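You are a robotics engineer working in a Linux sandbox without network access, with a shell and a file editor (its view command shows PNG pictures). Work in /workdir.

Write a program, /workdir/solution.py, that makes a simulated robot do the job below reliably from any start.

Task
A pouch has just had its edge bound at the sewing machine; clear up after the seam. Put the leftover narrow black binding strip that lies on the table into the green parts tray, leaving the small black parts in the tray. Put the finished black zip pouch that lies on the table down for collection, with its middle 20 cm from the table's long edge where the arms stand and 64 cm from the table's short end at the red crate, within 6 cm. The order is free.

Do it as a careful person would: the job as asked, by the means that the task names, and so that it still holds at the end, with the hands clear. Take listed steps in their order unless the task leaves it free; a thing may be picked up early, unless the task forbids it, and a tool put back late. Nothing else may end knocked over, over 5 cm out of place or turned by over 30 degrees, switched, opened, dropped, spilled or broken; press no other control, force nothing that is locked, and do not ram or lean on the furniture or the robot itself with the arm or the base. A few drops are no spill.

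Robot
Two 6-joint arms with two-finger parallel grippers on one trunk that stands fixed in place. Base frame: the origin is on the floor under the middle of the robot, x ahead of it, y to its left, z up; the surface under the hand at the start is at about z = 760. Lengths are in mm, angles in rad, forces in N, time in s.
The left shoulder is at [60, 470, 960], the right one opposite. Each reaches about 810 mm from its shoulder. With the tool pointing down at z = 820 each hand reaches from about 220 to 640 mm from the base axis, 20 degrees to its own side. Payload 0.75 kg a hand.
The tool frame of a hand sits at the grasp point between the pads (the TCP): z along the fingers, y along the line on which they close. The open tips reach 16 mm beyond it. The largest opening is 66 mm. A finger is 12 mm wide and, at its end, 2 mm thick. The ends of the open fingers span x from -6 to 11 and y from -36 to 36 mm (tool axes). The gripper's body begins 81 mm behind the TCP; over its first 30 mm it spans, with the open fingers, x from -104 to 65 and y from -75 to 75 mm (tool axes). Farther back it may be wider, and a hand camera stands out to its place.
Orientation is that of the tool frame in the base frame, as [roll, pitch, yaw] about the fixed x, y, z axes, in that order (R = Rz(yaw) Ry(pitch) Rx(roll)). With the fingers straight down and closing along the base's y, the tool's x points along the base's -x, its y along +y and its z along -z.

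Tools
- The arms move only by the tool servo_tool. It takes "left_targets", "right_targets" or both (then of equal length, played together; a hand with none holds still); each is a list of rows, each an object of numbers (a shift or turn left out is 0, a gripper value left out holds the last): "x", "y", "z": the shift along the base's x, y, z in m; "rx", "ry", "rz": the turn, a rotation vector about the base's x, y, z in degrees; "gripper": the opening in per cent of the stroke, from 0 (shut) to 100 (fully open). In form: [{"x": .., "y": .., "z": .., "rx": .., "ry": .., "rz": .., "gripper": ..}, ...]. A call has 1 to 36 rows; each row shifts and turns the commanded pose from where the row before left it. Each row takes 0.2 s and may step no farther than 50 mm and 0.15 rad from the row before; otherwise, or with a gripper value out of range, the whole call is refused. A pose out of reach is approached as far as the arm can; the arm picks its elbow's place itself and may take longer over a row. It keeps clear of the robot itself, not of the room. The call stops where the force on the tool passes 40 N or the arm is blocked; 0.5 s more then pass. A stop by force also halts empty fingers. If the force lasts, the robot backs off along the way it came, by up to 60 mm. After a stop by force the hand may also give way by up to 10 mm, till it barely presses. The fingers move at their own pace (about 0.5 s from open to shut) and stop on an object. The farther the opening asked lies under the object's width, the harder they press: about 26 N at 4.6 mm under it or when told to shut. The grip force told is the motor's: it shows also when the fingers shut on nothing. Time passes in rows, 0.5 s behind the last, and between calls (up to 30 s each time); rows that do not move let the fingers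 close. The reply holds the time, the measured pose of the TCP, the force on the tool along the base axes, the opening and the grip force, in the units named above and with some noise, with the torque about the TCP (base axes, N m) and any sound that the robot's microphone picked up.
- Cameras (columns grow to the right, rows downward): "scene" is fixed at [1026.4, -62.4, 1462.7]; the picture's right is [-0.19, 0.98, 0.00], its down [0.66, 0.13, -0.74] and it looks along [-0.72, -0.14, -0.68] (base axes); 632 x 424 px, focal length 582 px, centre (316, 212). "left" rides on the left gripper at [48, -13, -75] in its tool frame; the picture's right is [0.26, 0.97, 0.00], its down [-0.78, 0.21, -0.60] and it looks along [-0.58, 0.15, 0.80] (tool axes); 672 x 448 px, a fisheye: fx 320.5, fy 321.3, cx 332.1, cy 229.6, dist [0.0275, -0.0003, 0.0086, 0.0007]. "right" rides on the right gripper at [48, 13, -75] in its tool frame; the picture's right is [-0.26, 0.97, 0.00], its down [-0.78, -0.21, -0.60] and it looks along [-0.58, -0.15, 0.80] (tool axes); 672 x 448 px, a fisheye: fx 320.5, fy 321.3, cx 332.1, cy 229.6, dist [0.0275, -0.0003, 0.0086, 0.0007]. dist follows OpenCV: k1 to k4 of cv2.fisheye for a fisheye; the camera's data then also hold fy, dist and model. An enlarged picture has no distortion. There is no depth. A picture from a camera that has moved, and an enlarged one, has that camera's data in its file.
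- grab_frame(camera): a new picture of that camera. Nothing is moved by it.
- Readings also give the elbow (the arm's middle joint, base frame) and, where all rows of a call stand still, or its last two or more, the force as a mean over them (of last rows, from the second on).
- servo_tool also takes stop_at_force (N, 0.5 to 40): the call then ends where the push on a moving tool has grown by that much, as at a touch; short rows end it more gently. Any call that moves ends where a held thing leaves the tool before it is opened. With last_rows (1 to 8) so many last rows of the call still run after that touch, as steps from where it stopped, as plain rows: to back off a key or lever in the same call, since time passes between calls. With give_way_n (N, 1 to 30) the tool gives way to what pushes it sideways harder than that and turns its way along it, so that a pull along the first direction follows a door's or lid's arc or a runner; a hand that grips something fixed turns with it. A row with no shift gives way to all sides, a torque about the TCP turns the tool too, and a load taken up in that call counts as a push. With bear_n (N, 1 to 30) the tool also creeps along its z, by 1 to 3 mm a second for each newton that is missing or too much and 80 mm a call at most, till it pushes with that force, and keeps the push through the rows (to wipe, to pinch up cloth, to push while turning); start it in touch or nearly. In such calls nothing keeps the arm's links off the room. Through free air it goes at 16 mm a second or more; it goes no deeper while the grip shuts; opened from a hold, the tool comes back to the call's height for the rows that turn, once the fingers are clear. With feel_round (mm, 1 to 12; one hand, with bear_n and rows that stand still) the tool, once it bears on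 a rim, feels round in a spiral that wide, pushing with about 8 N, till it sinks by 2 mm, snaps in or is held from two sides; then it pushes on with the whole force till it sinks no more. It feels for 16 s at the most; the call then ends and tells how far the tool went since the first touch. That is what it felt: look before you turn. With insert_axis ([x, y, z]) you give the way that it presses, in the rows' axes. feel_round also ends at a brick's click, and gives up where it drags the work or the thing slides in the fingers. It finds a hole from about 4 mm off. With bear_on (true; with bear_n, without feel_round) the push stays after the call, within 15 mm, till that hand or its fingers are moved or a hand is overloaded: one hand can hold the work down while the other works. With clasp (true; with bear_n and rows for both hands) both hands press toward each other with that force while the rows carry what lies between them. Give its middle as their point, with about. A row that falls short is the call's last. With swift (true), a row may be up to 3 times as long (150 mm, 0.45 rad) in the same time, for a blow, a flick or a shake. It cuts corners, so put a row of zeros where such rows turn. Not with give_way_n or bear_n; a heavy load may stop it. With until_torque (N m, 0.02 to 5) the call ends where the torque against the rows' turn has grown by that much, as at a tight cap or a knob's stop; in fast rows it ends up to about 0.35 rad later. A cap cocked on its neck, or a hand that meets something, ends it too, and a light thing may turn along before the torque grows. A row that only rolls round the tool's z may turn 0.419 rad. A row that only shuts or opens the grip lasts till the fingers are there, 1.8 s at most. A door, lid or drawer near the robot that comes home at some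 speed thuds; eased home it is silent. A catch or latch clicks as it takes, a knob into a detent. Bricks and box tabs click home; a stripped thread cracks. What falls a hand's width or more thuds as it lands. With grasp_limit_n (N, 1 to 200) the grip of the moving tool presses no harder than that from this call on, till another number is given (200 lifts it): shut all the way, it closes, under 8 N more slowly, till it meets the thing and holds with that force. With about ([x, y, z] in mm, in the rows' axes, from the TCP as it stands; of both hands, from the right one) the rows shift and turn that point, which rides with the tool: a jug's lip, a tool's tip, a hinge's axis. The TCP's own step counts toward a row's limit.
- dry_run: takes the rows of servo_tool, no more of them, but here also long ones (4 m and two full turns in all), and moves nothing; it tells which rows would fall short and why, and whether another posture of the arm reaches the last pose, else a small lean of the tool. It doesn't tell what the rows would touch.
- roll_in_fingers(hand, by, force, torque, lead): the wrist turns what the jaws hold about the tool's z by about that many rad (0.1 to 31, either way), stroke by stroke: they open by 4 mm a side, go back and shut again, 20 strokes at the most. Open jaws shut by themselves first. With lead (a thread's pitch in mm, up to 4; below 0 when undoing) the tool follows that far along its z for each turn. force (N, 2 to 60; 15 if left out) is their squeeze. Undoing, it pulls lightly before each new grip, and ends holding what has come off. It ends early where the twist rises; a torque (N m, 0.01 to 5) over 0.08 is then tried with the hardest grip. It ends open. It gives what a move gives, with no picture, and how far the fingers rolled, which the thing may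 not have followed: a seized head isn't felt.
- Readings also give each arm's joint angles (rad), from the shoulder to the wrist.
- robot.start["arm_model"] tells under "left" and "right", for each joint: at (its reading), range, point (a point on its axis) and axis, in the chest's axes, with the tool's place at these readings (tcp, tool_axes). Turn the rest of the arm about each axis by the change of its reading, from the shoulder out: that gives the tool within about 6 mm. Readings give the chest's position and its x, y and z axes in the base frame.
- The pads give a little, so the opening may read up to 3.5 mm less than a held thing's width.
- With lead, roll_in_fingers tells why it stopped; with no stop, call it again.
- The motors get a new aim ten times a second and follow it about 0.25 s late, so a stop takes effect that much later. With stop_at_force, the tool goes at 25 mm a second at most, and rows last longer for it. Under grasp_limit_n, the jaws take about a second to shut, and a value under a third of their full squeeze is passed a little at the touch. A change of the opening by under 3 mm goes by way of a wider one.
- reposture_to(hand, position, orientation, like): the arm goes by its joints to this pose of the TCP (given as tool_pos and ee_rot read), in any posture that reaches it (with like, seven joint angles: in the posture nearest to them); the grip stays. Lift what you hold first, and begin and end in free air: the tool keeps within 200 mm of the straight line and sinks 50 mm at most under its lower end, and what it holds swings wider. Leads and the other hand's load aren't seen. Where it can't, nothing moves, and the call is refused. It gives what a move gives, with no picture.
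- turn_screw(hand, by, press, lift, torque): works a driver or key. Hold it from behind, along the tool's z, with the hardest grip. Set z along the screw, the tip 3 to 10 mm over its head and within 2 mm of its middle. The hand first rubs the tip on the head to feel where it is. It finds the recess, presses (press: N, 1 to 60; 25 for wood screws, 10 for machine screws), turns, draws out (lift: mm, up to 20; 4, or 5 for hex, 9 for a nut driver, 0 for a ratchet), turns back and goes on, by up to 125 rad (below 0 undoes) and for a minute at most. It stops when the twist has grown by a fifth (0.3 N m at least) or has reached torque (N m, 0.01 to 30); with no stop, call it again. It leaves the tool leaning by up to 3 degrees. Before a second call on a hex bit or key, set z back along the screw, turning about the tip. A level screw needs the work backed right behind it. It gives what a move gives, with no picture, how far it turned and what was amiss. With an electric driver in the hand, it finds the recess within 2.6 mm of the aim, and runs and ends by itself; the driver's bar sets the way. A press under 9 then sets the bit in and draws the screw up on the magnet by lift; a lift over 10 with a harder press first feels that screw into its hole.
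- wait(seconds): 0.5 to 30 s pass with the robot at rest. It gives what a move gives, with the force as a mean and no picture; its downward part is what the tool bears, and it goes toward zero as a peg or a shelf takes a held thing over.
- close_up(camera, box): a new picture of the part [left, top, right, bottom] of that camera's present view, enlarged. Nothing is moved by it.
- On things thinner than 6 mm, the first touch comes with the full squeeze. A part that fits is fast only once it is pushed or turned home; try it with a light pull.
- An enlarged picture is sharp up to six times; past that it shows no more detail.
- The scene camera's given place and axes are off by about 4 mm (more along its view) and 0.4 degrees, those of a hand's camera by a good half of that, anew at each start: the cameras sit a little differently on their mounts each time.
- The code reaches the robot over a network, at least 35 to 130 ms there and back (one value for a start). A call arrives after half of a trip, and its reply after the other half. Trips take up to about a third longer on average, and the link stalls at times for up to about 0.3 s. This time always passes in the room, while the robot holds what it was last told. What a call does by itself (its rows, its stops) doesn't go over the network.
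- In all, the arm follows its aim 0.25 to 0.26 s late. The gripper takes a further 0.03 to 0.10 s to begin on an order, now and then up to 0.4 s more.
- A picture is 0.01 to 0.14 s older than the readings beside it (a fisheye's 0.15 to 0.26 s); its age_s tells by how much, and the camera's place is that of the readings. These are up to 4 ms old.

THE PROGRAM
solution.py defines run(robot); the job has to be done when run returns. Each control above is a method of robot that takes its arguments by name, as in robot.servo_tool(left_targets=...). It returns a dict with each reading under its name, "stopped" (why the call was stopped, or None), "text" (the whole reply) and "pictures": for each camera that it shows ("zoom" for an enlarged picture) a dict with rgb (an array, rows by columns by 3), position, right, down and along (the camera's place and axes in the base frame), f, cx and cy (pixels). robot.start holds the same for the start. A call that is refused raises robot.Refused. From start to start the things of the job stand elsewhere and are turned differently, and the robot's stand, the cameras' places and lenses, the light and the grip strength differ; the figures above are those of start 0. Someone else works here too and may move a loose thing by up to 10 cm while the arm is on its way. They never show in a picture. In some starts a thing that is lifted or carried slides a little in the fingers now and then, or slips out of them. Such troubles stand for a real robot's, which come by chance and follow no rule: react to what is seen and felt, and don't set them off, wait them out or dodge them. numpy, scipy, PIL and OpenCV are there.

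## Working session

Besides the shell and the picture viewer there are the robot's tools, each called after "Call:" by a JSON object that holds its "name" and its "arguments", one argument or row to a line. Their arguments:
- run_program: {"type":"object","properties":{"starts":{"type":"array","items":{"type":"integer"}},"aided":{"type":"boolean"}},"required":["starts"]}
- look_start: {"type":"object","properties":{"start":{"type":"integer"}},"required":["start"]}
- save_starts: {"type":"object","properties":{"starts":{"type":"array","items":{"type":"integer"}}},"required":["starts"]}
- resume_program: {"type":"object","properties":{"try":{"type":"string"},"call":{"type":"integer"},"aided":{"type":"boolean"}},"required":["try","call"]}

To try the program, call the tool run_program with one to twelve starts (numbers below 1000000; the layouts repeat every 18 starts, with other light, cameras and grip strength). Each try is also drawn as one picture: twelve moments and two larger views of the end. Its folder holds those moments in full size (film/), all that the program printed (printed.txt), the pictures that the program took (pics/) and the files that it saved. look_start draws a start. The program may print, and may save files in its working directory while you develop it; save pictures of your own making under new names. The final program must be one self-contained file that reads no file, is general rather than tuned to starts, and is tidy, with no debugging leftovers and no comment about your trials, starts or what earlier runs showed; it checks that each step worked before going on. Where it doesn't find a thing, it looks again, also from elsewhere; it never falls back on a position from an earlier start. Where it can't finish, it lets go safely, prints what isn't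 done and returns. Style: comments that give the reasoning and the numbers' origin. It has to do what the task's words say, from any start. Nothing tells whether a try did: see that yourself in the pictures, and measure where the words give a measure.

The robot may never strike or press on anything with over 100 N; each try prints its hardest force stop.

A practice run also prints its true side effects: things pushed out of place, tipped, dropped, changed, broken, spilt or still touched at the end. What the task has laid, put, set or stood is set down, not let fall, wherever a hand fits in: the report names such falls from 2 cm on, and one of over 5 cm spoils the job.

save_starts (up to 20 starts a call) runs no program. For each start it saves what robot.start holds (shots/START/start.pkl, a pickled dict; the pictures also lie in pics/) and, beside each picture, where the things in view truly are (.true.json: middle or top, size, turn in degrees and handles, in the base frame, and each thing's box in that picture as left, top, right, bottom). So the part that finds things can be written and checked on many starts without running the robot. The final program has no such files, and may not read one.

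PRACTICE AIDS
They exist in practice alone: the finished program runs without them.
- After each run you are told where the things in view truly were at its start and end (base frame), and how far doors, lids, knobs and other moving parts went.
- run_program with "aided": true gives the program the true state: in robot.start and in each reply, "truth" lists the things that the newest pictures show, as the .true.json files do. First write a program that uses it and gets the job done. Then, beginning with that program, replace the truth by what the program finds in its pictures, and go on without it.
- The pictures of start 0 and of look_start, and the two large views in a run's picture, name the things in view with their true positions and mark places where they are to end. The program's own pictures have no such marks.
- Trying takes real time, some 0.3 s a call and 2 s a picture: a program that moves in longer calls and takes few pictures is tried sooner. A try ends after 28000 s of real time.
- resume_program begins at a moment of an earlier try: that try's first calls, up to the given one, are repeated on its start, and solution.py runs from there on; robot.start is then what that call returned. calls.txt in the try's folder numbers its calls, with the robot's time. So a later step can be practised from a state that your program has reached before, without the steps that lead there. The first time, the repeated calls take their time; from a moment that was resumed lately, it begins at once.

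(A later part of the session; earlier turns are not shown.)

Call:
{"name": "run_program", "arguments": {
  "starts": [108,109,111,113,115,118,120,121,124],
  "aided": true
}}

```text
start 108: the program ran to its end; ended at 69 s after 44 calls; force stops 1, the hardest at 40 N; side effects: none; picture: runs/010_start108/film.png
truly, at the start (base frame, mm): binding strip at the needle middle [498.0, -119.0, 761.0]; green parts tray middle [451.0, 47.0, 775.0], turned 8.0 degrees; pouch at the needle middle [570.0, -440.0, 766.0]; table back strip top [382.0, -130.0, 760.0], turned 90.0 degrees; black strap slider middle [418.0, 69.0, 766.0], turned 119.0 degrees; black strap slider middle [425.0, 17.0, 766.0], turned 8.0 degrees; black strap slider middle [467.0, 76.0, 766.0], turned 156.0 degrees; black strap slider middle [474.0, 24.0, 766.0], turned 45.0 degrees; hand brush middle [428.0, 309.0, 799.0], turned 90.0 degrees; black strap slider middle [517.0, 82.0, 766.0], turned -167.0 degrees; black strap slider middle [524.0, 31.0, 766.0], turned 82.0 degrees
truly, at the end (base frame, mm): binding strip at the needle middle [449.0, 48.0, 772.0]; green parts tray middle [451.0, 47.0, 775.0], turned 8.0 degrees; pouch at the needle middle [570.0, -440.0, 766.0]; table back strip top [382.0, -130.0, 760.0], turned 90.0 degrees; hand brush middle [428.0, 309.0, 799.0], turned 90.0 degrees; red thread cone middle [610.0, 365.0, 890.0], turned 90.0 degrees; black strap slider middle [418.0, 69.0, 766.0], turned 119.0 degrees; black strap slider middle [467.0, 76.0, 766.0], turned 156.0 degrees
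truly, parts that move: bobbin winder latch turns from -35 (shut) to 10 (open) degrees: -35 at the start, -35 to -35 on the way, -35 at the end; bobbin winder spindle turns from 0 (shut) to 360 (open) degrees: 0 at the start, 0 to 0 on the way, 0 at the end; presser foot lifter turns from 0 (shut) to 85 (open) degrees: 84.5 at the start, 84.5 to 84.5 on the way, 84.5 at the end; foot pressure knob turns from -180 (shut) to 180 (open) degrees: 0 at the start, 0 to 0 on the way, 0 at the end; needle lamp switch turns from -40 (shut) to 40 (open) degrees: -40 at the start, -40 to -40 on the way, -40 at the end; presser foot slides from 0 (shut) to 14 (open) mm: 11.7 at the start, 11.7 to 11.7 on the way, 11.7 at the end; bobbin cover plate slides from 0 (shut) to 58 (open) mm: 0 at the start, 0 to 0 on the way, 0 at the end; handwheel turns from 0 (shut) to 360 (open) degrees: 0 at the start, 0 to 0 on the way, 0 at the end

start 109: the program ran to its end; ended at 67 s after 43 calls; force stops 0; side effects: none; picture: runs/010_start109/film.png
truly, at the start (base frame, mm): binding strip at the needle middle [498.0, -69.0, 761.0]; green parts tray middle [397.0, 68.0, 775.0], turned -158.0 degrees; pouch at the needle middle [570.0, -390.0, 766.0]; table back strip top [382.0, -80.0, 760.0], turned 90.0 degrees; black strap slider middle [369.0, 84.0, 766.0], turned -120.0 degrees; black strap slider middle [322.0, 65.0, 766.0], turned -84.0 degrees; black strap slider middle [388.0, 36.0, 766.0], turned -10.0 degrees; black strap slider middle [342.0, 17.0, 766.0], turned 28.0 degrees; black strap slider middle [415.0, 104.0, 766.0], turned -157.0 degrees; black strap slider middle [435.0, 55.0, 766.0], turned -46.0 degrees; hand brush middle [434.0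, 359.0, 799.0], turned 90.0 degrees; red thread cone middle [610.0, 415.0, 890.0], turned 90.0 degrees
truly, at the end (base frame, mm): binding strip at the needle middle [398.0, 68.0, 773.0]; green parts tray middle [397.0, 68.0, 775.0], turned -157.0 degrees; pouch at the needle middle [570.0, -390.0, 766.0]; table back strip top [382.0, -80.0, 760.0], turned 90.0 degrees; hand brush middle [434.0, 359.0, 799.0], turned 90.0 degrees; red thread cone middle [610.0, 415.0, 890.0], turned 90.0 degrees; black strap slider middle [415.0, 104.0, 766.0], turned -157.0 degrees; black strap slider middle [369.0, 84.0, 766.0], turned -120.0 degrees; black strap slider middle [322.0, 65.0, 766.0], turned -83.0 degrees
truly, parts that move: presser foot lifter turns from 0 (shut) to 85 (open) degrees: 84.5 at the start, 84.5 to 84.5 on the way, 84.5 at the end; presser foot slides from 0 (shut) to 14 (open) mm: 11.7 at the start, 11.7 to 11.7 on the way, 11.7 at the end; foot pressure knob turns from -180 (shut) to 180 (open) degrees: 0 at the start, 0 to 0 on the way, 0 at the end; bobbin cover plate slides from 0 (shut) to 58 (open) mm: 0 at the start, 0 to 0 on the way, 0 at the end; needle bar slides from -1 (shut) to 34 (open) mm: 0 at the start, 0 to 0 on the way, 0 at the end

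start 111: the program ran to its end; ended at 73 s after 45 calls; force stops 0; side effects: none; picture: runs/010_start111/film.png
truly, at the start (base frame, mm): binding strip at the needle middle [548.0, -119.0, 761.0]; green parts tray middle [393.0, 13.0, 775.0], turned -20.0 degrees; pouch at the needle middle [620.0, -440.0, 766.0]; table back strip top [432.0, -130.0, 760.0], turned 90.0 degrees; black strap slider middle [374.0, 48.0, 766.0], turned 91.0 degrees; black strap slider middle [356.0, -1.0, 766.0], turned -20.0 degrees; black strap slider middle [421.0, 31.0, 766.0], turned 128.0 degrees; black strap slider middle [403.0, -18.0, 766.0], turned 17.0 degrees; black strap slider middle [468.0, 14.0, 766.0], turned 165.0 degrees; black strap slider middle [450.0, -35.0, 766.0], turned 54.0 degrees; hand brush middle [432.0, 270.0, 799.0], turned 90.0 degrees
truly, at the end (base frame, mm): binding strip at the needle middle [387.0, -3.0, 772.0]; green parts tray middle [393.0, 13.0, 775.0], turned -20.0 degrees; pouch at the needle middle [620.0, -440.0, 766.0]; table back strip top [432.0, -130.0, 760.0], turned 90.0 degrees; hand brush middle [432.0, 270.0, 799.0], turned 90.0 degrees; red thread cone middle [660.0, 365.0, 890.0], turned 90.0 degrees; black strap slider middle [374.0, 48.0, 766.0], turned 91.0 degrees
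truly, parts that move: presser foot lifter turns from 0 (shut) to 85 (open) degrees: 84.5 at the start, 84.5 to 84.5 on the way, 84.5 at the end; presser foot slides from 0 (shut) to 14 (open) mm: 11.7 at the start, 11.7 to 11.7 on the way, 11.7 at the end; bobbin cover plate slides from 0 (shut) to 58 (open) mm: 0 at the start, 0 to 0 on the way, 0 at the end; needle lamp switch turns from -40 (shut) to 40 (open) degrees: -40 at the start, -40 to -40 on the way, -40 at the end; needle bar slides from -1 (shut) to 34 (open) mm: 0 at the start, 0 to 0 on the way, 0 at the end

start 113: the program ran to its end; ended at 73 s after 43 calls; force stops 0; side effects: none; picture: runs/010_start113/film.png
truly, at the start (base frame, mm): binding strip at the needle middle [548.0, -119.0, 761.0]; green parts tray middle [475.0, 11.0, 775.0], turned -16.0 degrees; pouch at the needle middle [620.0, -440.0, 766.0]; table back strip top [432.0, -130.0, 760.0], turned 90.0 degrees; black strap slider middle [439.0, -6.0, 766.0], turned -15.0 degrees; black strap slider middle [453.0, 44.0, 766.0], turned 96.0 degrees; black strap slider middle [487.0, -19.0, 766.0], turned 22.0 degrees; black strap slider middle [501.0, 31.0, 766.0], turned 132.0 degrees; hand brush middle [354.0, 309.0, 799.0], turned 90.0 degrees; black strap slider middle [536.0, -33.0, 766.0], turned 58.0 degrees; black strap slider middle [549.0, 17.0, 766.0], turned 170.0 degrees; presser foot lifter middle [815.0, -205.0, 902.0], turned to 84.5 degrees (shut 0.0, open 85.0)
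truly, at the end (base frame, mm): binding strip at the needle middle [477.0, 15.0, 772.0]; green parts tray middle [475.0, 11.0, 775.0], turned -15.0 degrees; pouch at the needle middle [620.0, -440.0, 766.0]; table back strip top [432.0, -130.0, 760.0], turned 90.0 degrees; hand brush middle [354.0, 309.0, 799.0], turned 90.0 degrees; red thread cone middle [660.0, 365.0, 890.0], turned 90.0 degrees
truly, parts that move: presser foot lifter turns from 0 (shut) to 85 (open) degrees: 84.5 at the start, 84.5 to 84.5 on the way, 84.5 at the end; foot pressure knob turns from -180 (shut) to 180 (open) degrees: 0 at the start, 0 to 0 on the way, 0 at the end; presser foot slides from 0 (shut) to 14 (open) mm: 11.7 at the start, 11.7 to 11.7 on the way, 11.7 at the end; bobbin cover plate slides from 0 (shut) to 58 (open) mm: 0 at the start, 0 to 0 on the way, 0 at the end; needle bar slides from -1 (shut) to 34 (open) mm: 0 at the start, 0 to 0 on the way, 0 at the end; bobbin winder spindle turns from 0 (shut) to 360 (open) degrees: 0 at the start, 0 to 0 on the way, 0 at the end; needle lamp switch turns from -40 (shut) to 40 (open) degrees: -40 at the start, -40 to -40 on the way, -40 at the end; bobbin winder latch turns from -35 (shut) to 10 (open) degrees: -35 at the start, -35 to -35 on the way, -35 at the end

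start 115: the program ran to its end; ended at 37 s after 14 calls; force stops 0; side effects: none; picture: runs/010_start115/film.png
truly, at the start (base frame, mm): binding strip at the needle middle [548.0, -69.0, 761.0]; green parts tray middle [502.0, 83.0, 775.0], turned -128.0 degrees; pouch at the needle middle [620.0, -390.0, 766.0]; table back strip top [432.0, -80.0, 760.0], turned 90.0 degrees; black strap slider middle [439.0, 44.0, 766.0], turned -54.0 degrees; black strap slider middle [469.0, 83.0, 766.0], turned -91.0 degrees; black strap slider middle [500.0, 123.0, 766.0], turned -128.0 degrees; black strap slider middle [480.0, 12.0, 766.0], turned 57.0 degrees; black strap slider middle [510.0, 51.0, 766.0], turned 20.0 degrees; black strap slider middle [541.0, 91.0, 766.0], turned -17.0 degrees; hand brush middle [552.0, 359.0, 799.0], turned 90.0 degrees
truly, at the end (base frame, mm): binding strip at the needle middle [548.0, -69.0, 761.0]; green parts tray middle [502.0, 83.0, 775.0], turned -128.0 degrees; pouch at the needle middle [620.0, -390.0, 766.0]; table back strip top [432.0, -80.0, 760.0], turned 90.0 degrees; hand brush middle [552.0, 359.0, 799.0], turned 90.0 degrees; red thread cone middle [660.0, 415.0, 890.0], turned 90.0 degrees; black strap slider middle [500.0, 123.0, 766.0], turned -128.0 degrees; black strap slider middle [469.0, 83.0, 766.0], turned -91.0 degrees
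Not done: no hand can take the strip from where it lies

start 118: the program ran to its end; ended at 78 s after 49 calls; force stops 1, the hardest at 40 N; side effects: none; picture: runs/010_start118/film.png
truly, at the start (base frame, mm): binding strip at the needle middle [498.0, -119.0, 761.0]; green parts tray middle [432.0, 68.0, 775.0], turned -106.0 degrees; pouch at the needle middle [570.0, -440.0, 766.0]; table back strip top [382.0, -130.0, 760.0], turned 90.0 degrees; black strap slider middle [401.0, 56.0, 766.0], turned -69.0 degrees; black strap slider middle [415.0, 104.0, 766.0], turned -106.0 degrees; black strap slider middle [388.0, 8.0, 766.0], turned -32.0 degrees; black strap slider middle [451.0, 42.0, 766.0], turned 42.0 degrees; black strap slider middle [465.0, 90.0, 766.0], turned 5.0 degrees; black strap slider middle [437.0, -6.0, 766.0], turned 79.0 degrees; hand brush middle [305.0, 309.0, 799.0], turned 90.0 degrees; red thread cone middle [610.0, 365.0, 890.0], turned 90.0 degrees
truly, at the end (base frame, mm): binding strip at the needle middle [429.0, 77.0, 774.0]; green parts tray middle [432.0, 68.0, 775.0], turned -106.0 degrees; pouch at the needle middle [570.0, -440.0, 766.0]; table back strip top [382.0, -130.0, 760.0], turned 90.0 degrees; hand brush middle [305.0, 309.0, 799.0], turned 90.0 degrees; red thread cone middle [610.0, 365.0, 890.0], turned 90.0 degrees; black strap slider middle [415.0, 104.0, 766.0], turned -106.0 degrees; black strap slider middle [465.0, 90.0, 766.0], turned 5.0 degrees; black strap slider middle [401.0, 56.0, 766.0], turned -69.0 degrees
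truly, parts that move: presser foot lifter turns from 0 (shut) to 85 (open) degrees: 84.5 at the start, 84.5 to 84.5 on the way, 84.5 at the end; foot pressure knob turns from -180 (shut) to 180 (open) degrees: 0 at the start, 0 to 0 on the way, 0 at the end; presser foot slides from 0 (shut) to 14 (open) mm: 11.7 at the start, 11.7 to 11.7 on the way, 11.7 at the end; needle bar slides from -1 (shut) to 34 (open) mm: 0 at the start, 0 to 0 on the way, 0 at the end; needle lamp switch turns from -40 (shut) to 40 (open) degrees: -40 at the start, -40 to -40 on the way, -40 at the end; bobbin cover plate slides from 0 (shut) to 58 (open) mm: 0 at the start, 0 to 0 on the way, 0 at the end; handwheel turns from 0 (shut) to 360 (open) degrees: 0 at the start, 0 to 0 on the way, 0 at the end

start 120: the program ran to its end; ended at 119 s after 77 calls; force stops 0; side effects: none; picture: runs/010_start120/film.png
truly, at the start (base frame, mm): binding strip at the needle middle [498.0, -119.0, 761.0]; green parts tray middle [507.0, 40.0, 775.0], turned 10.0 degrees; pouch at the needle middle [570.0, -440.0, 766.0]; table back strip top [382.0, -130.0, 760.0], turned 90.0 degrees; black strap slider middle [473.0, 60.0, 766.0], turned 121.0 degrees; black strap slider middle [482.0, 9.0, 766.0], turned 10.0 degrees; black strap slider middle [522.0, 69.0, 766.0], turned 158.0 degrees; black strap slider middle [531.0, 18.0, 766.0], turned 47.0 degrees; black strap slider middle [571.0, 78.0, 766.0], turned -165.0 degrees; hand brush middle [507.0, 309.0, 799.0], turned 90.0 degrees; black strap slider middle [581.0, 27.0, 766.0], turned 84.0 degrees; presser foot lifter middle [765.0, -205.0, 902.0], turned to 84.5 degrees (shut 0.0, open 85.0); red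 thread cone middle [610.0, 365.0, 890.0], turned 90.0 degrees; foot pressure knob middle [828.0, -189.0, 1048.0], turned to 0.0 degrees (shut -180.0, open 180.0)
truly, at the end (base frame, mm): binding strip at the needle middle [509.0, 36.0, 771.0]; green parts tray middle [507.0, 40.0, 775.0], turned 10.0 degrees; pouch at the needle middle [570.0, -440.0, 766.0]; table back strip top [382.0, -130.0, 760.0], turned 90.0 degrees; hand brush middle [507.0, 309.0, 799.0], turned 90.0 degrees; red thread cone middle [610.0, 365.0, 890.0], turned 90.0 degrees
truly, parts that move: presser foot lifter turns from 0 (shut) to 85 (open) degrees: 84.5 at the start, 84.5 to 84.5 on the way, 84.5 at the end; foot pressure knob turns from -180 (shut) to 180 (open) degrees: 0 at the start, 0 to 0 on the way, 0 at the end; bobbin winder latch turns from -35 (shut) to 10 (open) degrees: -35 at the start, -35 to -35 on the way, -35 at the end; bobbin winder spindle turns from 0 (shut) to 360 (open) degrees: 0 at the start, 0 to 0 on the way, 0 at the end; needle lamp switch turns from -40 (shut) to 40 (open) degrees: -40 at the start, -40 to -40 on the way, -40 at the end; presser foot slides from 0 (shut) to 14 (open) mm: 11.7 at the start, 11.7 to 11.7 on the way, 11.7 at the end; needle bar slides from -1 (shut) to 34 (open) mm: 0 at the start, 0 to 0 on the way, 0 at the end; walking foot slides from -10 (shut) to 10 (open) mm: 0 at the start, 0 to 0 on the way, 0 at the end

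start 121: the program ran to its end; ended at 72 s after 45 calls; force stops 1, the hardest at 40 N; side effects: none; picture: runs/010_start121/film.png
truly, at the start (base frame, mm): binding strip at the needle middle [548.0, -119.0, 761.0]; green parts tray middle [381.0, 73.0, 775.0], turned -2.0 degrees; pouch at the needle middle [620.0, -440.0, 766.0]; table back strip top [432.0, -130.0, 760.0], turned 90.0 degrees; black strap slider middle [350.0, 48.0, 766.0], turned -2.0 degrees; black strap slider middle [352.0, 100.0, 766.0], turned 109.0 degrees; black strap slider middle [400.0, 46.0, 766.0], turned 35.0 degrees; black strap slider middle [402.0, 98.0, 766.0], turned 146.0 degrees; black strap slider middle [450.0, 45.0, 766.0], turned 72.0 degrees; black strap slider middle [452.0, 97.0, 766.0], turned -177.0 degrees; hand brush middle [432.0, 353.0, 799.0], turned 90.0 degrees; red thread cone middle [660.0, 365.0, 890.0], turned 90.0 degrees
truly, at the end (base frame, mm): binding strip at the needle middle [379.0, 66.0, 773.0]; green parts tray middle [381.0, 73.0, 775.0], turned -2.0 degrees; pouch at the needle middle [620.0, -440.0, 766.0]; table back strip top [432.0, -130.0, 760.0], turned 90.0 degrees; hand brush middle [432.0, 353.0, 799.0], turned 90.0 degrees; red thread cone middle [660.0, 365.0, 890.0], turned 90.0 degrees; black strap slider middle [352.0, 100.0, 766.0], turned 109.0 degrees; black strap slider middle [402.0, 98.0, 766.0], turned 146.0 degrees; black strap slider middle [452.0, 97.0, 766.0], turned -177.0 degrees; black strap slider middle [350.0, 48.0, 766.0], turned -2.0 degrees
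truly, parts that move: presser foot lifter turns from 0 (shut) to 85 (open) degrees: 84.5 at the start, 84.5 to 84.5 on the way, 84.5 at the end; foot pressure knob turns from -180 (shut) to 180 (open) degrees: 0 at the start, 0 to 0 on the way, 0 at the end; needle lamp switch turns from -40 (shut) to 40 (open) degrees: -40 at the start, -40 to -40 on the way, -40 at the end; presser foot slides from 0 (shut) to 14 (open) mm: 11.7 at the start, 11.7 to 11.7 on the way, 11.7 at the end; bobbin cover plate slides from 0 (shut) to 58 (open) mm: 0 at the start, 0 to 0 on the way, 0 at the end; needle bar slides from -1 (shut) to 34 (open) mm: 0 at the start, 0 to 0 on the way, 0 at the end

start 124: the program ran to its end; ended at 233 s after 159 calls; force stops 1, the hardest at 40 N; side effects: none; picture: runs/010_start124/film.png
truly, at the start (base frame, mm): binding strip at the needle middle [498.0, -19.0, 761.0]; green parts tray middle [519.0, 132.0, 775.0], turned -83.0 degrees; pouch at the needle middle [570.0, -340.0, 766.0]; table back strip top [382.0, -30.0, 760.0], turned 90.0 degrees; black strap slider middle [490.0, 159.0, 766.0], turned -83.0 degrees; black strap slider middle [495.0, 109.0, 766.0], turned -46.0 degrees; black strap slider middle [541.0, 165.0, 766.0], turned 28.0 degrees; black strap slider middle [501.0, 60.0, 766.0], turned -9.0 degrees; black strap slider middle [547.0, 115.0, 766.0], turned 65.0 degrees; black strap slider middle [553.0, 66.0, 766.0], turned 102.0 degrees; red thread cone middle [610.0, 465.0, 890.0], turned 90.0 degrees; hand brush middle [382.0, 512.0, 799.0], turned 90.0 degrees; presser foot lifter middle [765.0, -105.0, 902.0], turned to 84.5 degrees (shut 0.0, open 85.0)
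truly, at the end (base frame, mm): binding strip at the needle middle [520.0, 133.0, 774.0]; green parts tray middle [530.0, 133.0, 775.0], turned -84.0 degrees; pouch at the needle middle [570.0, -340.0, 766.0]; table back strip top [382.0, -30.0, 760.0], turned 90.0 degrees; hand brush middle [382.0, 512.0, 799.0], turned 90.0 degrees; red thread cone middle [610.0, 465.0, 890.0], turned 90.0 degrees; black strap slider middle [500.0, 162.0, 766.0], turned -84.0 degrees; black strap slider middle [553.0, 166.0, 766.0], turned 27.0 degrees; black strap slider middle [497.0, 109.0, 766.0], turned -35.0 degrees
truly, parts that move: presser foot lifter turns from 0 (shut) to 85 (open) degrees: 84.5 at the start, 84.5 to 84.5 on the way, 84.5 at the end; foot pressure knob turns from -180 (shut) to 180 (open) degrees: 0 at the start, 0 to 0 on the way, 0 at the end; presser foot slides from 0 (shut) to 14 (open) mm: 11.7 at the start, 11.7 to 11.7 on the way, 11.7 at the end; thread take-up lever turns from -2 (shut) to 66 (open) degrees: 0 at the start, 0 to 0 on the way, 0 at the end; needle bar slides from -1 (shut) to 34 (open) mm: 0 at the start, 0 to 0 on the way, 0 at the end; bobbin cover plate slides from 0 (shut) to 58 (open) mm: 0 at the start, 0 to 0 on the way, 0 at the end; bobbin winder spindle turns from 0 (shut) to 360 (open) degrees: 0 at the start, 0 to 0 on the way, 0 at the end; bobbin winder latch turns from -35 (shut) to 10 (open) degrees: -35 at the start, -35 to -35 on the way, -35 at the end
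```

```bash
cd /workdir && python summ.py 010; grep -h "tray again" runs/010*/notes.txt | tr '\n' ' '
```

```text
108 L0: False 91.9
  [26] r s0,h-5,l20,16,to tray open 1.9 hang [-81  -3 -38] [ 90  23 -26] end [-96 -10 764] [ 95  13 768] top 781 o1.9 False -2.3
109 L1:
  [25] r s0,h-6,l15,16,to tray open 1.9 hang [-79  -6 -39] [ 92  11 -31] end [-96  -5 770] [ 95  10 766] top 783 o1.8 False -2.6
111 L3: False 152.0
  [26] r s0,h-6,l10,8,to tray open 1.6 hang [-88 -13 -33] [ 77 -22 -44] end [-96 -15 764] [ 96 -25 768] top 780 o1.6 False -11.8
113 L5: False 72.7
  [26] r s0,h-5,l20,16,to tray open 1.8 hang [-81 -10 -36] [ 86  24 -29] end [-96  -9 764] [ 94  22 766] top 783 o1.8 False -7.1
115 L7:
   plan RAISED Trouble('no hand can take the strip from where it lies')
   stow_strip RAISED Trouble('no hand can take the strip from where it lies')
118 L10: False 122.9
  [28] r s0,h-6,l25,-8,to tray open 1.9 hang [-74 -12 -36] [ 93  30 -30] end [-88 -15 768] [101  29 792] top 794 o1.9 False 0.6
120 L12: False 92.6
  [29] r s0,h-6,l0,0,to table open 1.5 False 126.5
  [56] l s0,h-55,l20,-8,to tray open 2.0 hang [-78 -16 -37] [ 86  10 -39] end [-94 -21 764] [ 95  15 766] top 780 o2.0 False -2.3
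121 L13: False 131.5
  [28] r s0,h-6,l10,16,to tray open 11.4 hang [-94   1   8] [ 63   4 -74] end [-96   5 764] [ 95 -24 769] top 785 o11.6 False -9.5
124 L16: False 92.5
  [26] r s0,h-6,l25,0,to table open 2.2
  [53] l s0,h-52,l5,0,to tray open 1.9 hang [-85   8 -14] [ 94 -16 -31] end [-95   9 766] [ 96 -17 765] top 780 o1.8 False 658.0
  [97] l s0,Th-99,l0,0,to table open 1.3 False 141.9
  [124] l s0,h-61,l5,0,to tray open 26.2 False 142.2
  [141] l s0,h-60,l5,0,to tray open 1.6 hang [-89  -3 -23] [ 90 -10 -26] end [-97  -7 766] [ 96  -9 766] top 785 o1.6 False -7.9
[33] tray again Box([444.  47.],8.1) [33] tray again Box([397.  70.],22.0) [32] tray again Box([391.  19.],160.5) [33] tray again Box([468.  15.],164.5) [37] tray again Box([428.  61.],73.6) [63] tray again Box([506.  35.],10.3) [34] tray again Box([377.  72.],-2.5) [60] tray again Box([518. 127.],96.5) [148] tray again Box([529. 129.],96.2) 
```

```bash
cd /workdir && python sl.py runs/010_start108 20 28; echo; python sl.py runs/010_start121 22 30; echo;  python sl.py runs/010_start118 23 28; echo; python sl.py runs/010_start124 118 125; sed -n 1,4p runs/010_start115/notes.txt | cut -c1-150
```

```text
20 r 2 [0 0 0] [ 493.1 -128.1  809.2] [ -5.3  -0.5 -19.7] F [-15 -16   1] 40.1  [-96  14 -48] [105   3 -49] top762
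21 r 3 [  2   7 -24] [ 494.1 -121.7  784.7] [ -5.4  -0.1 -19.8] F [-9 -9  4] 40.1  [-97   8 -24] [104  -3 -25] top762
22 r 3 [  0   0 -12] [ 495.7 -119.7  775.5] [ -5.1   0.4 -20.1] F [-2 -2  6] 40.1  [-98   6 -15] [103  -5 -16] top762
23 r 2 [ 0  0 -7] [ 496.  -119.1  768.1] [ -5.2   0.4 -20.2] F [-2 -2  5] 40.1  [-98   5  -7] [103  -6  -8] top762
24 r 2 [ 0  0 -7] [ 496.  -119.   762.4] [ -5.2   0.4 -20.2] F [-1 -1  5] 40.1  [-99   5  -1] [102  -6  -2] top762
25 r 2 [ 0  0 -7] [ 496.7 -118.5  762.1] [ -5.3   0.6 -20.5] F [-6 -5 14] 40.6  [-99   5  -1] [102  -6  -2] top762
26 r 2 [0 0 0] [ 498.1 -122.   762.1] [ -5.3   0.  -20.5] F [-4 -4  0] 1.9 STOP [-95 -17  -2] [97 12  2] top771
27 r 8 [  0   0 108] [ 497.  -124.6  851.1] [ -5.7  -1.7 -19.4] F [-3 -2 -9] 1.9  [-84 -21 -28] [ 84  23 -34] top859
28 r 2 [ 1  2 19] [ 498.2 -120.9  871.8] [ -5.3  -0.  -20.4] F [10 11 -4] 1.9  [-83 -22 -30] [ 84  23 -32] top880

22 r 3 [  1   3 -26] [ 550.3 -120.3  792.6] [ -6.    0.5 -10.6] F [4 2 5] 39.9  [ 98  -5 -33] [-103    6  -32] top762
23 r 2 [ -3  -1 -10] [ 547.6 -121.6  781.9] [ -6.    0.2 -10. ] F [-8 -6  4] 39.9  [-100    8  -21] [101  -3 -22] top762
24 r 3 [  0   0 -11] [ 547.  -121.1  771.7] [-6.   0.2 -9.9] F [0 0 5] 39.9  [-100    7  -11] [101  -4 -12] top762
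25 r 2 [ 0  0 -7] [ 546.9 -120.5  765.3] [-5.8  0.2 -9.9] F [4 4 5] 39.9  [-99   6  -4] [102  -5  -5] top762
26 r 2 [ 0  0 -7] [ 547.  -120.3  761.3] [ -5.9   0.3 -10. ] F [-2 -1  9] 40.2  [-100    6    0] [101  -5  -1] top762
27 r 2 [ 0  0 -7] [ 547.3 -119.8  761.1] [ -5.9   0.4 -10.2] F [ 3  3 17] 41.1  [-100    6    0] [101  -5  -1] top762
28 r 2 [0 0 0] [ 548.4 -121.7  761.6] [ -5.7   0.  -10.3] F [-10  -8   0] 11.4 STOP [-98   0  -2] [99 -5 -2] top769
29 r 8 [  0   0 108] [ 548.5 -122.6  851.3] [-6.6 -1.2 -9.3] F [-3 -3 -7] 11.6  [-89   9  29] [ 53  -8 -84] top881
30 r 2 [ 0  1 19] [ 550.1 -119.8  872.1] [ -6.    0.3 -10.5] F [24 19 -2] 11.6  [-90   7  24] [ 56  -6 -82] top898

23 r 1 [ 0 -3 -5] [ 496.4 -118.1  785. ] [ -5.9   0.1 -25. ] F [3 4 6] 40.0  [-99   4 -24] [102  -7 -25] top762
24 r 4 [  0   0 -12] [ 496.4 -118.3  772.1] [ -5.8   0.1 -24.9] F [0 1 5] 40.0  [-99   4 -11] [102  -7 -12] top762
25 r 2 [ 0  0 -7] [ 496.2 -118.1  764.9] [ -5.7   0.  -24.9] F [2 2 5] 40.0  [-99   4  -4] [102  -7  -5] top762
26 r 2 [ 0  0 -7] [ 496.7 -117.8  762.9] [ -5.9   0.2 -25.1] F [-4 -1 13] 40.4  [-99   4  -2] [102  -7  -3] top762
27 r 2 [ 0  0 -7] [ 496.9 -117.3  762.6] [ -5.9   0.2 -25.3] F [-12  -8  22] 41.6  [-99   3  -2] [102  -8  -3] top762
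28 r 2 [0 0 0] [ 498.9 -119.9  762.9] [ -5.7  -0.3 -25.8] F [-3 -1  1] 1.9 STOP [-95  -8  -2] [94 25  2] top772

118 l 4 [  2   1 -33] [357.  127.5 789.3] [-61.1   0.1  -5.2] F [-3  3  5] 39.9  [-49  83 -25] [ 61 -79 -28] top773
119 l 4 [  0   0 -13] [357.7 127.3 777.7] [-61.1   0.1  -5.1] F [ 2 -2  6] 39.9  [-49  83 -14] [ 60 -79 -17] top773
120 l 2 [ 0  0 -7] [357.7 127.4 770.8] [-61.2   0.2  -5.2] F [ 3 -3  6] 39.9  [-49  83  -7] [ 60 -79 -10] top773
121 l 2 [ 0  0 -7] [356.9 127.7 763.7] [-61.2   0.1  -5.1] F [ 2 -4  6] 39.9  [-48  83   0] [ 61 -79  -3] top773
122 l 2 [ 0  0 -7] [357.3 127.9 760.4] [-61.3   0.1  -5.1] F [ 0  0 16] 40.0  [-49  83   4] [ 61 -79   1] top773
123 l 2 [ 0  0 -7] [357.6 127.7 760.3] [-61.6   0.2  -5.3] F [-4  6 28] 40.3  [-49  83   4] [ 60 -79   1] top773
124 l 2 [0 0 0] [353.  123.5 760.5] [-61.5  -0.2  -5.5] F [-2  1 -2] 26.2 STOP [-46  85   4] [ 66 -75   0] top773
125 l 2 [0 0 0] [354.7 123.9 760.7] [-61.6   0.1  -5.6] F [ 2 -4  1] 31.8  [-47  85   4] [ 64 -76   0] top773
[10] calibrate .. from 10 -> True Box([496.  83.],52.1) [ 494.7 -149.6] cpu14.4
[10] survey from 0 -> None cpu15.7
[10] glimpse find_strip from 10 -> Patch([541. -69.],-4,a3844,w21,True) cpu0.3
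[10] plan Patch([541. -69.],-4,a3844,w21,True) from 10 RAISED Trouble('no hand can take the strip from where it lies')
```

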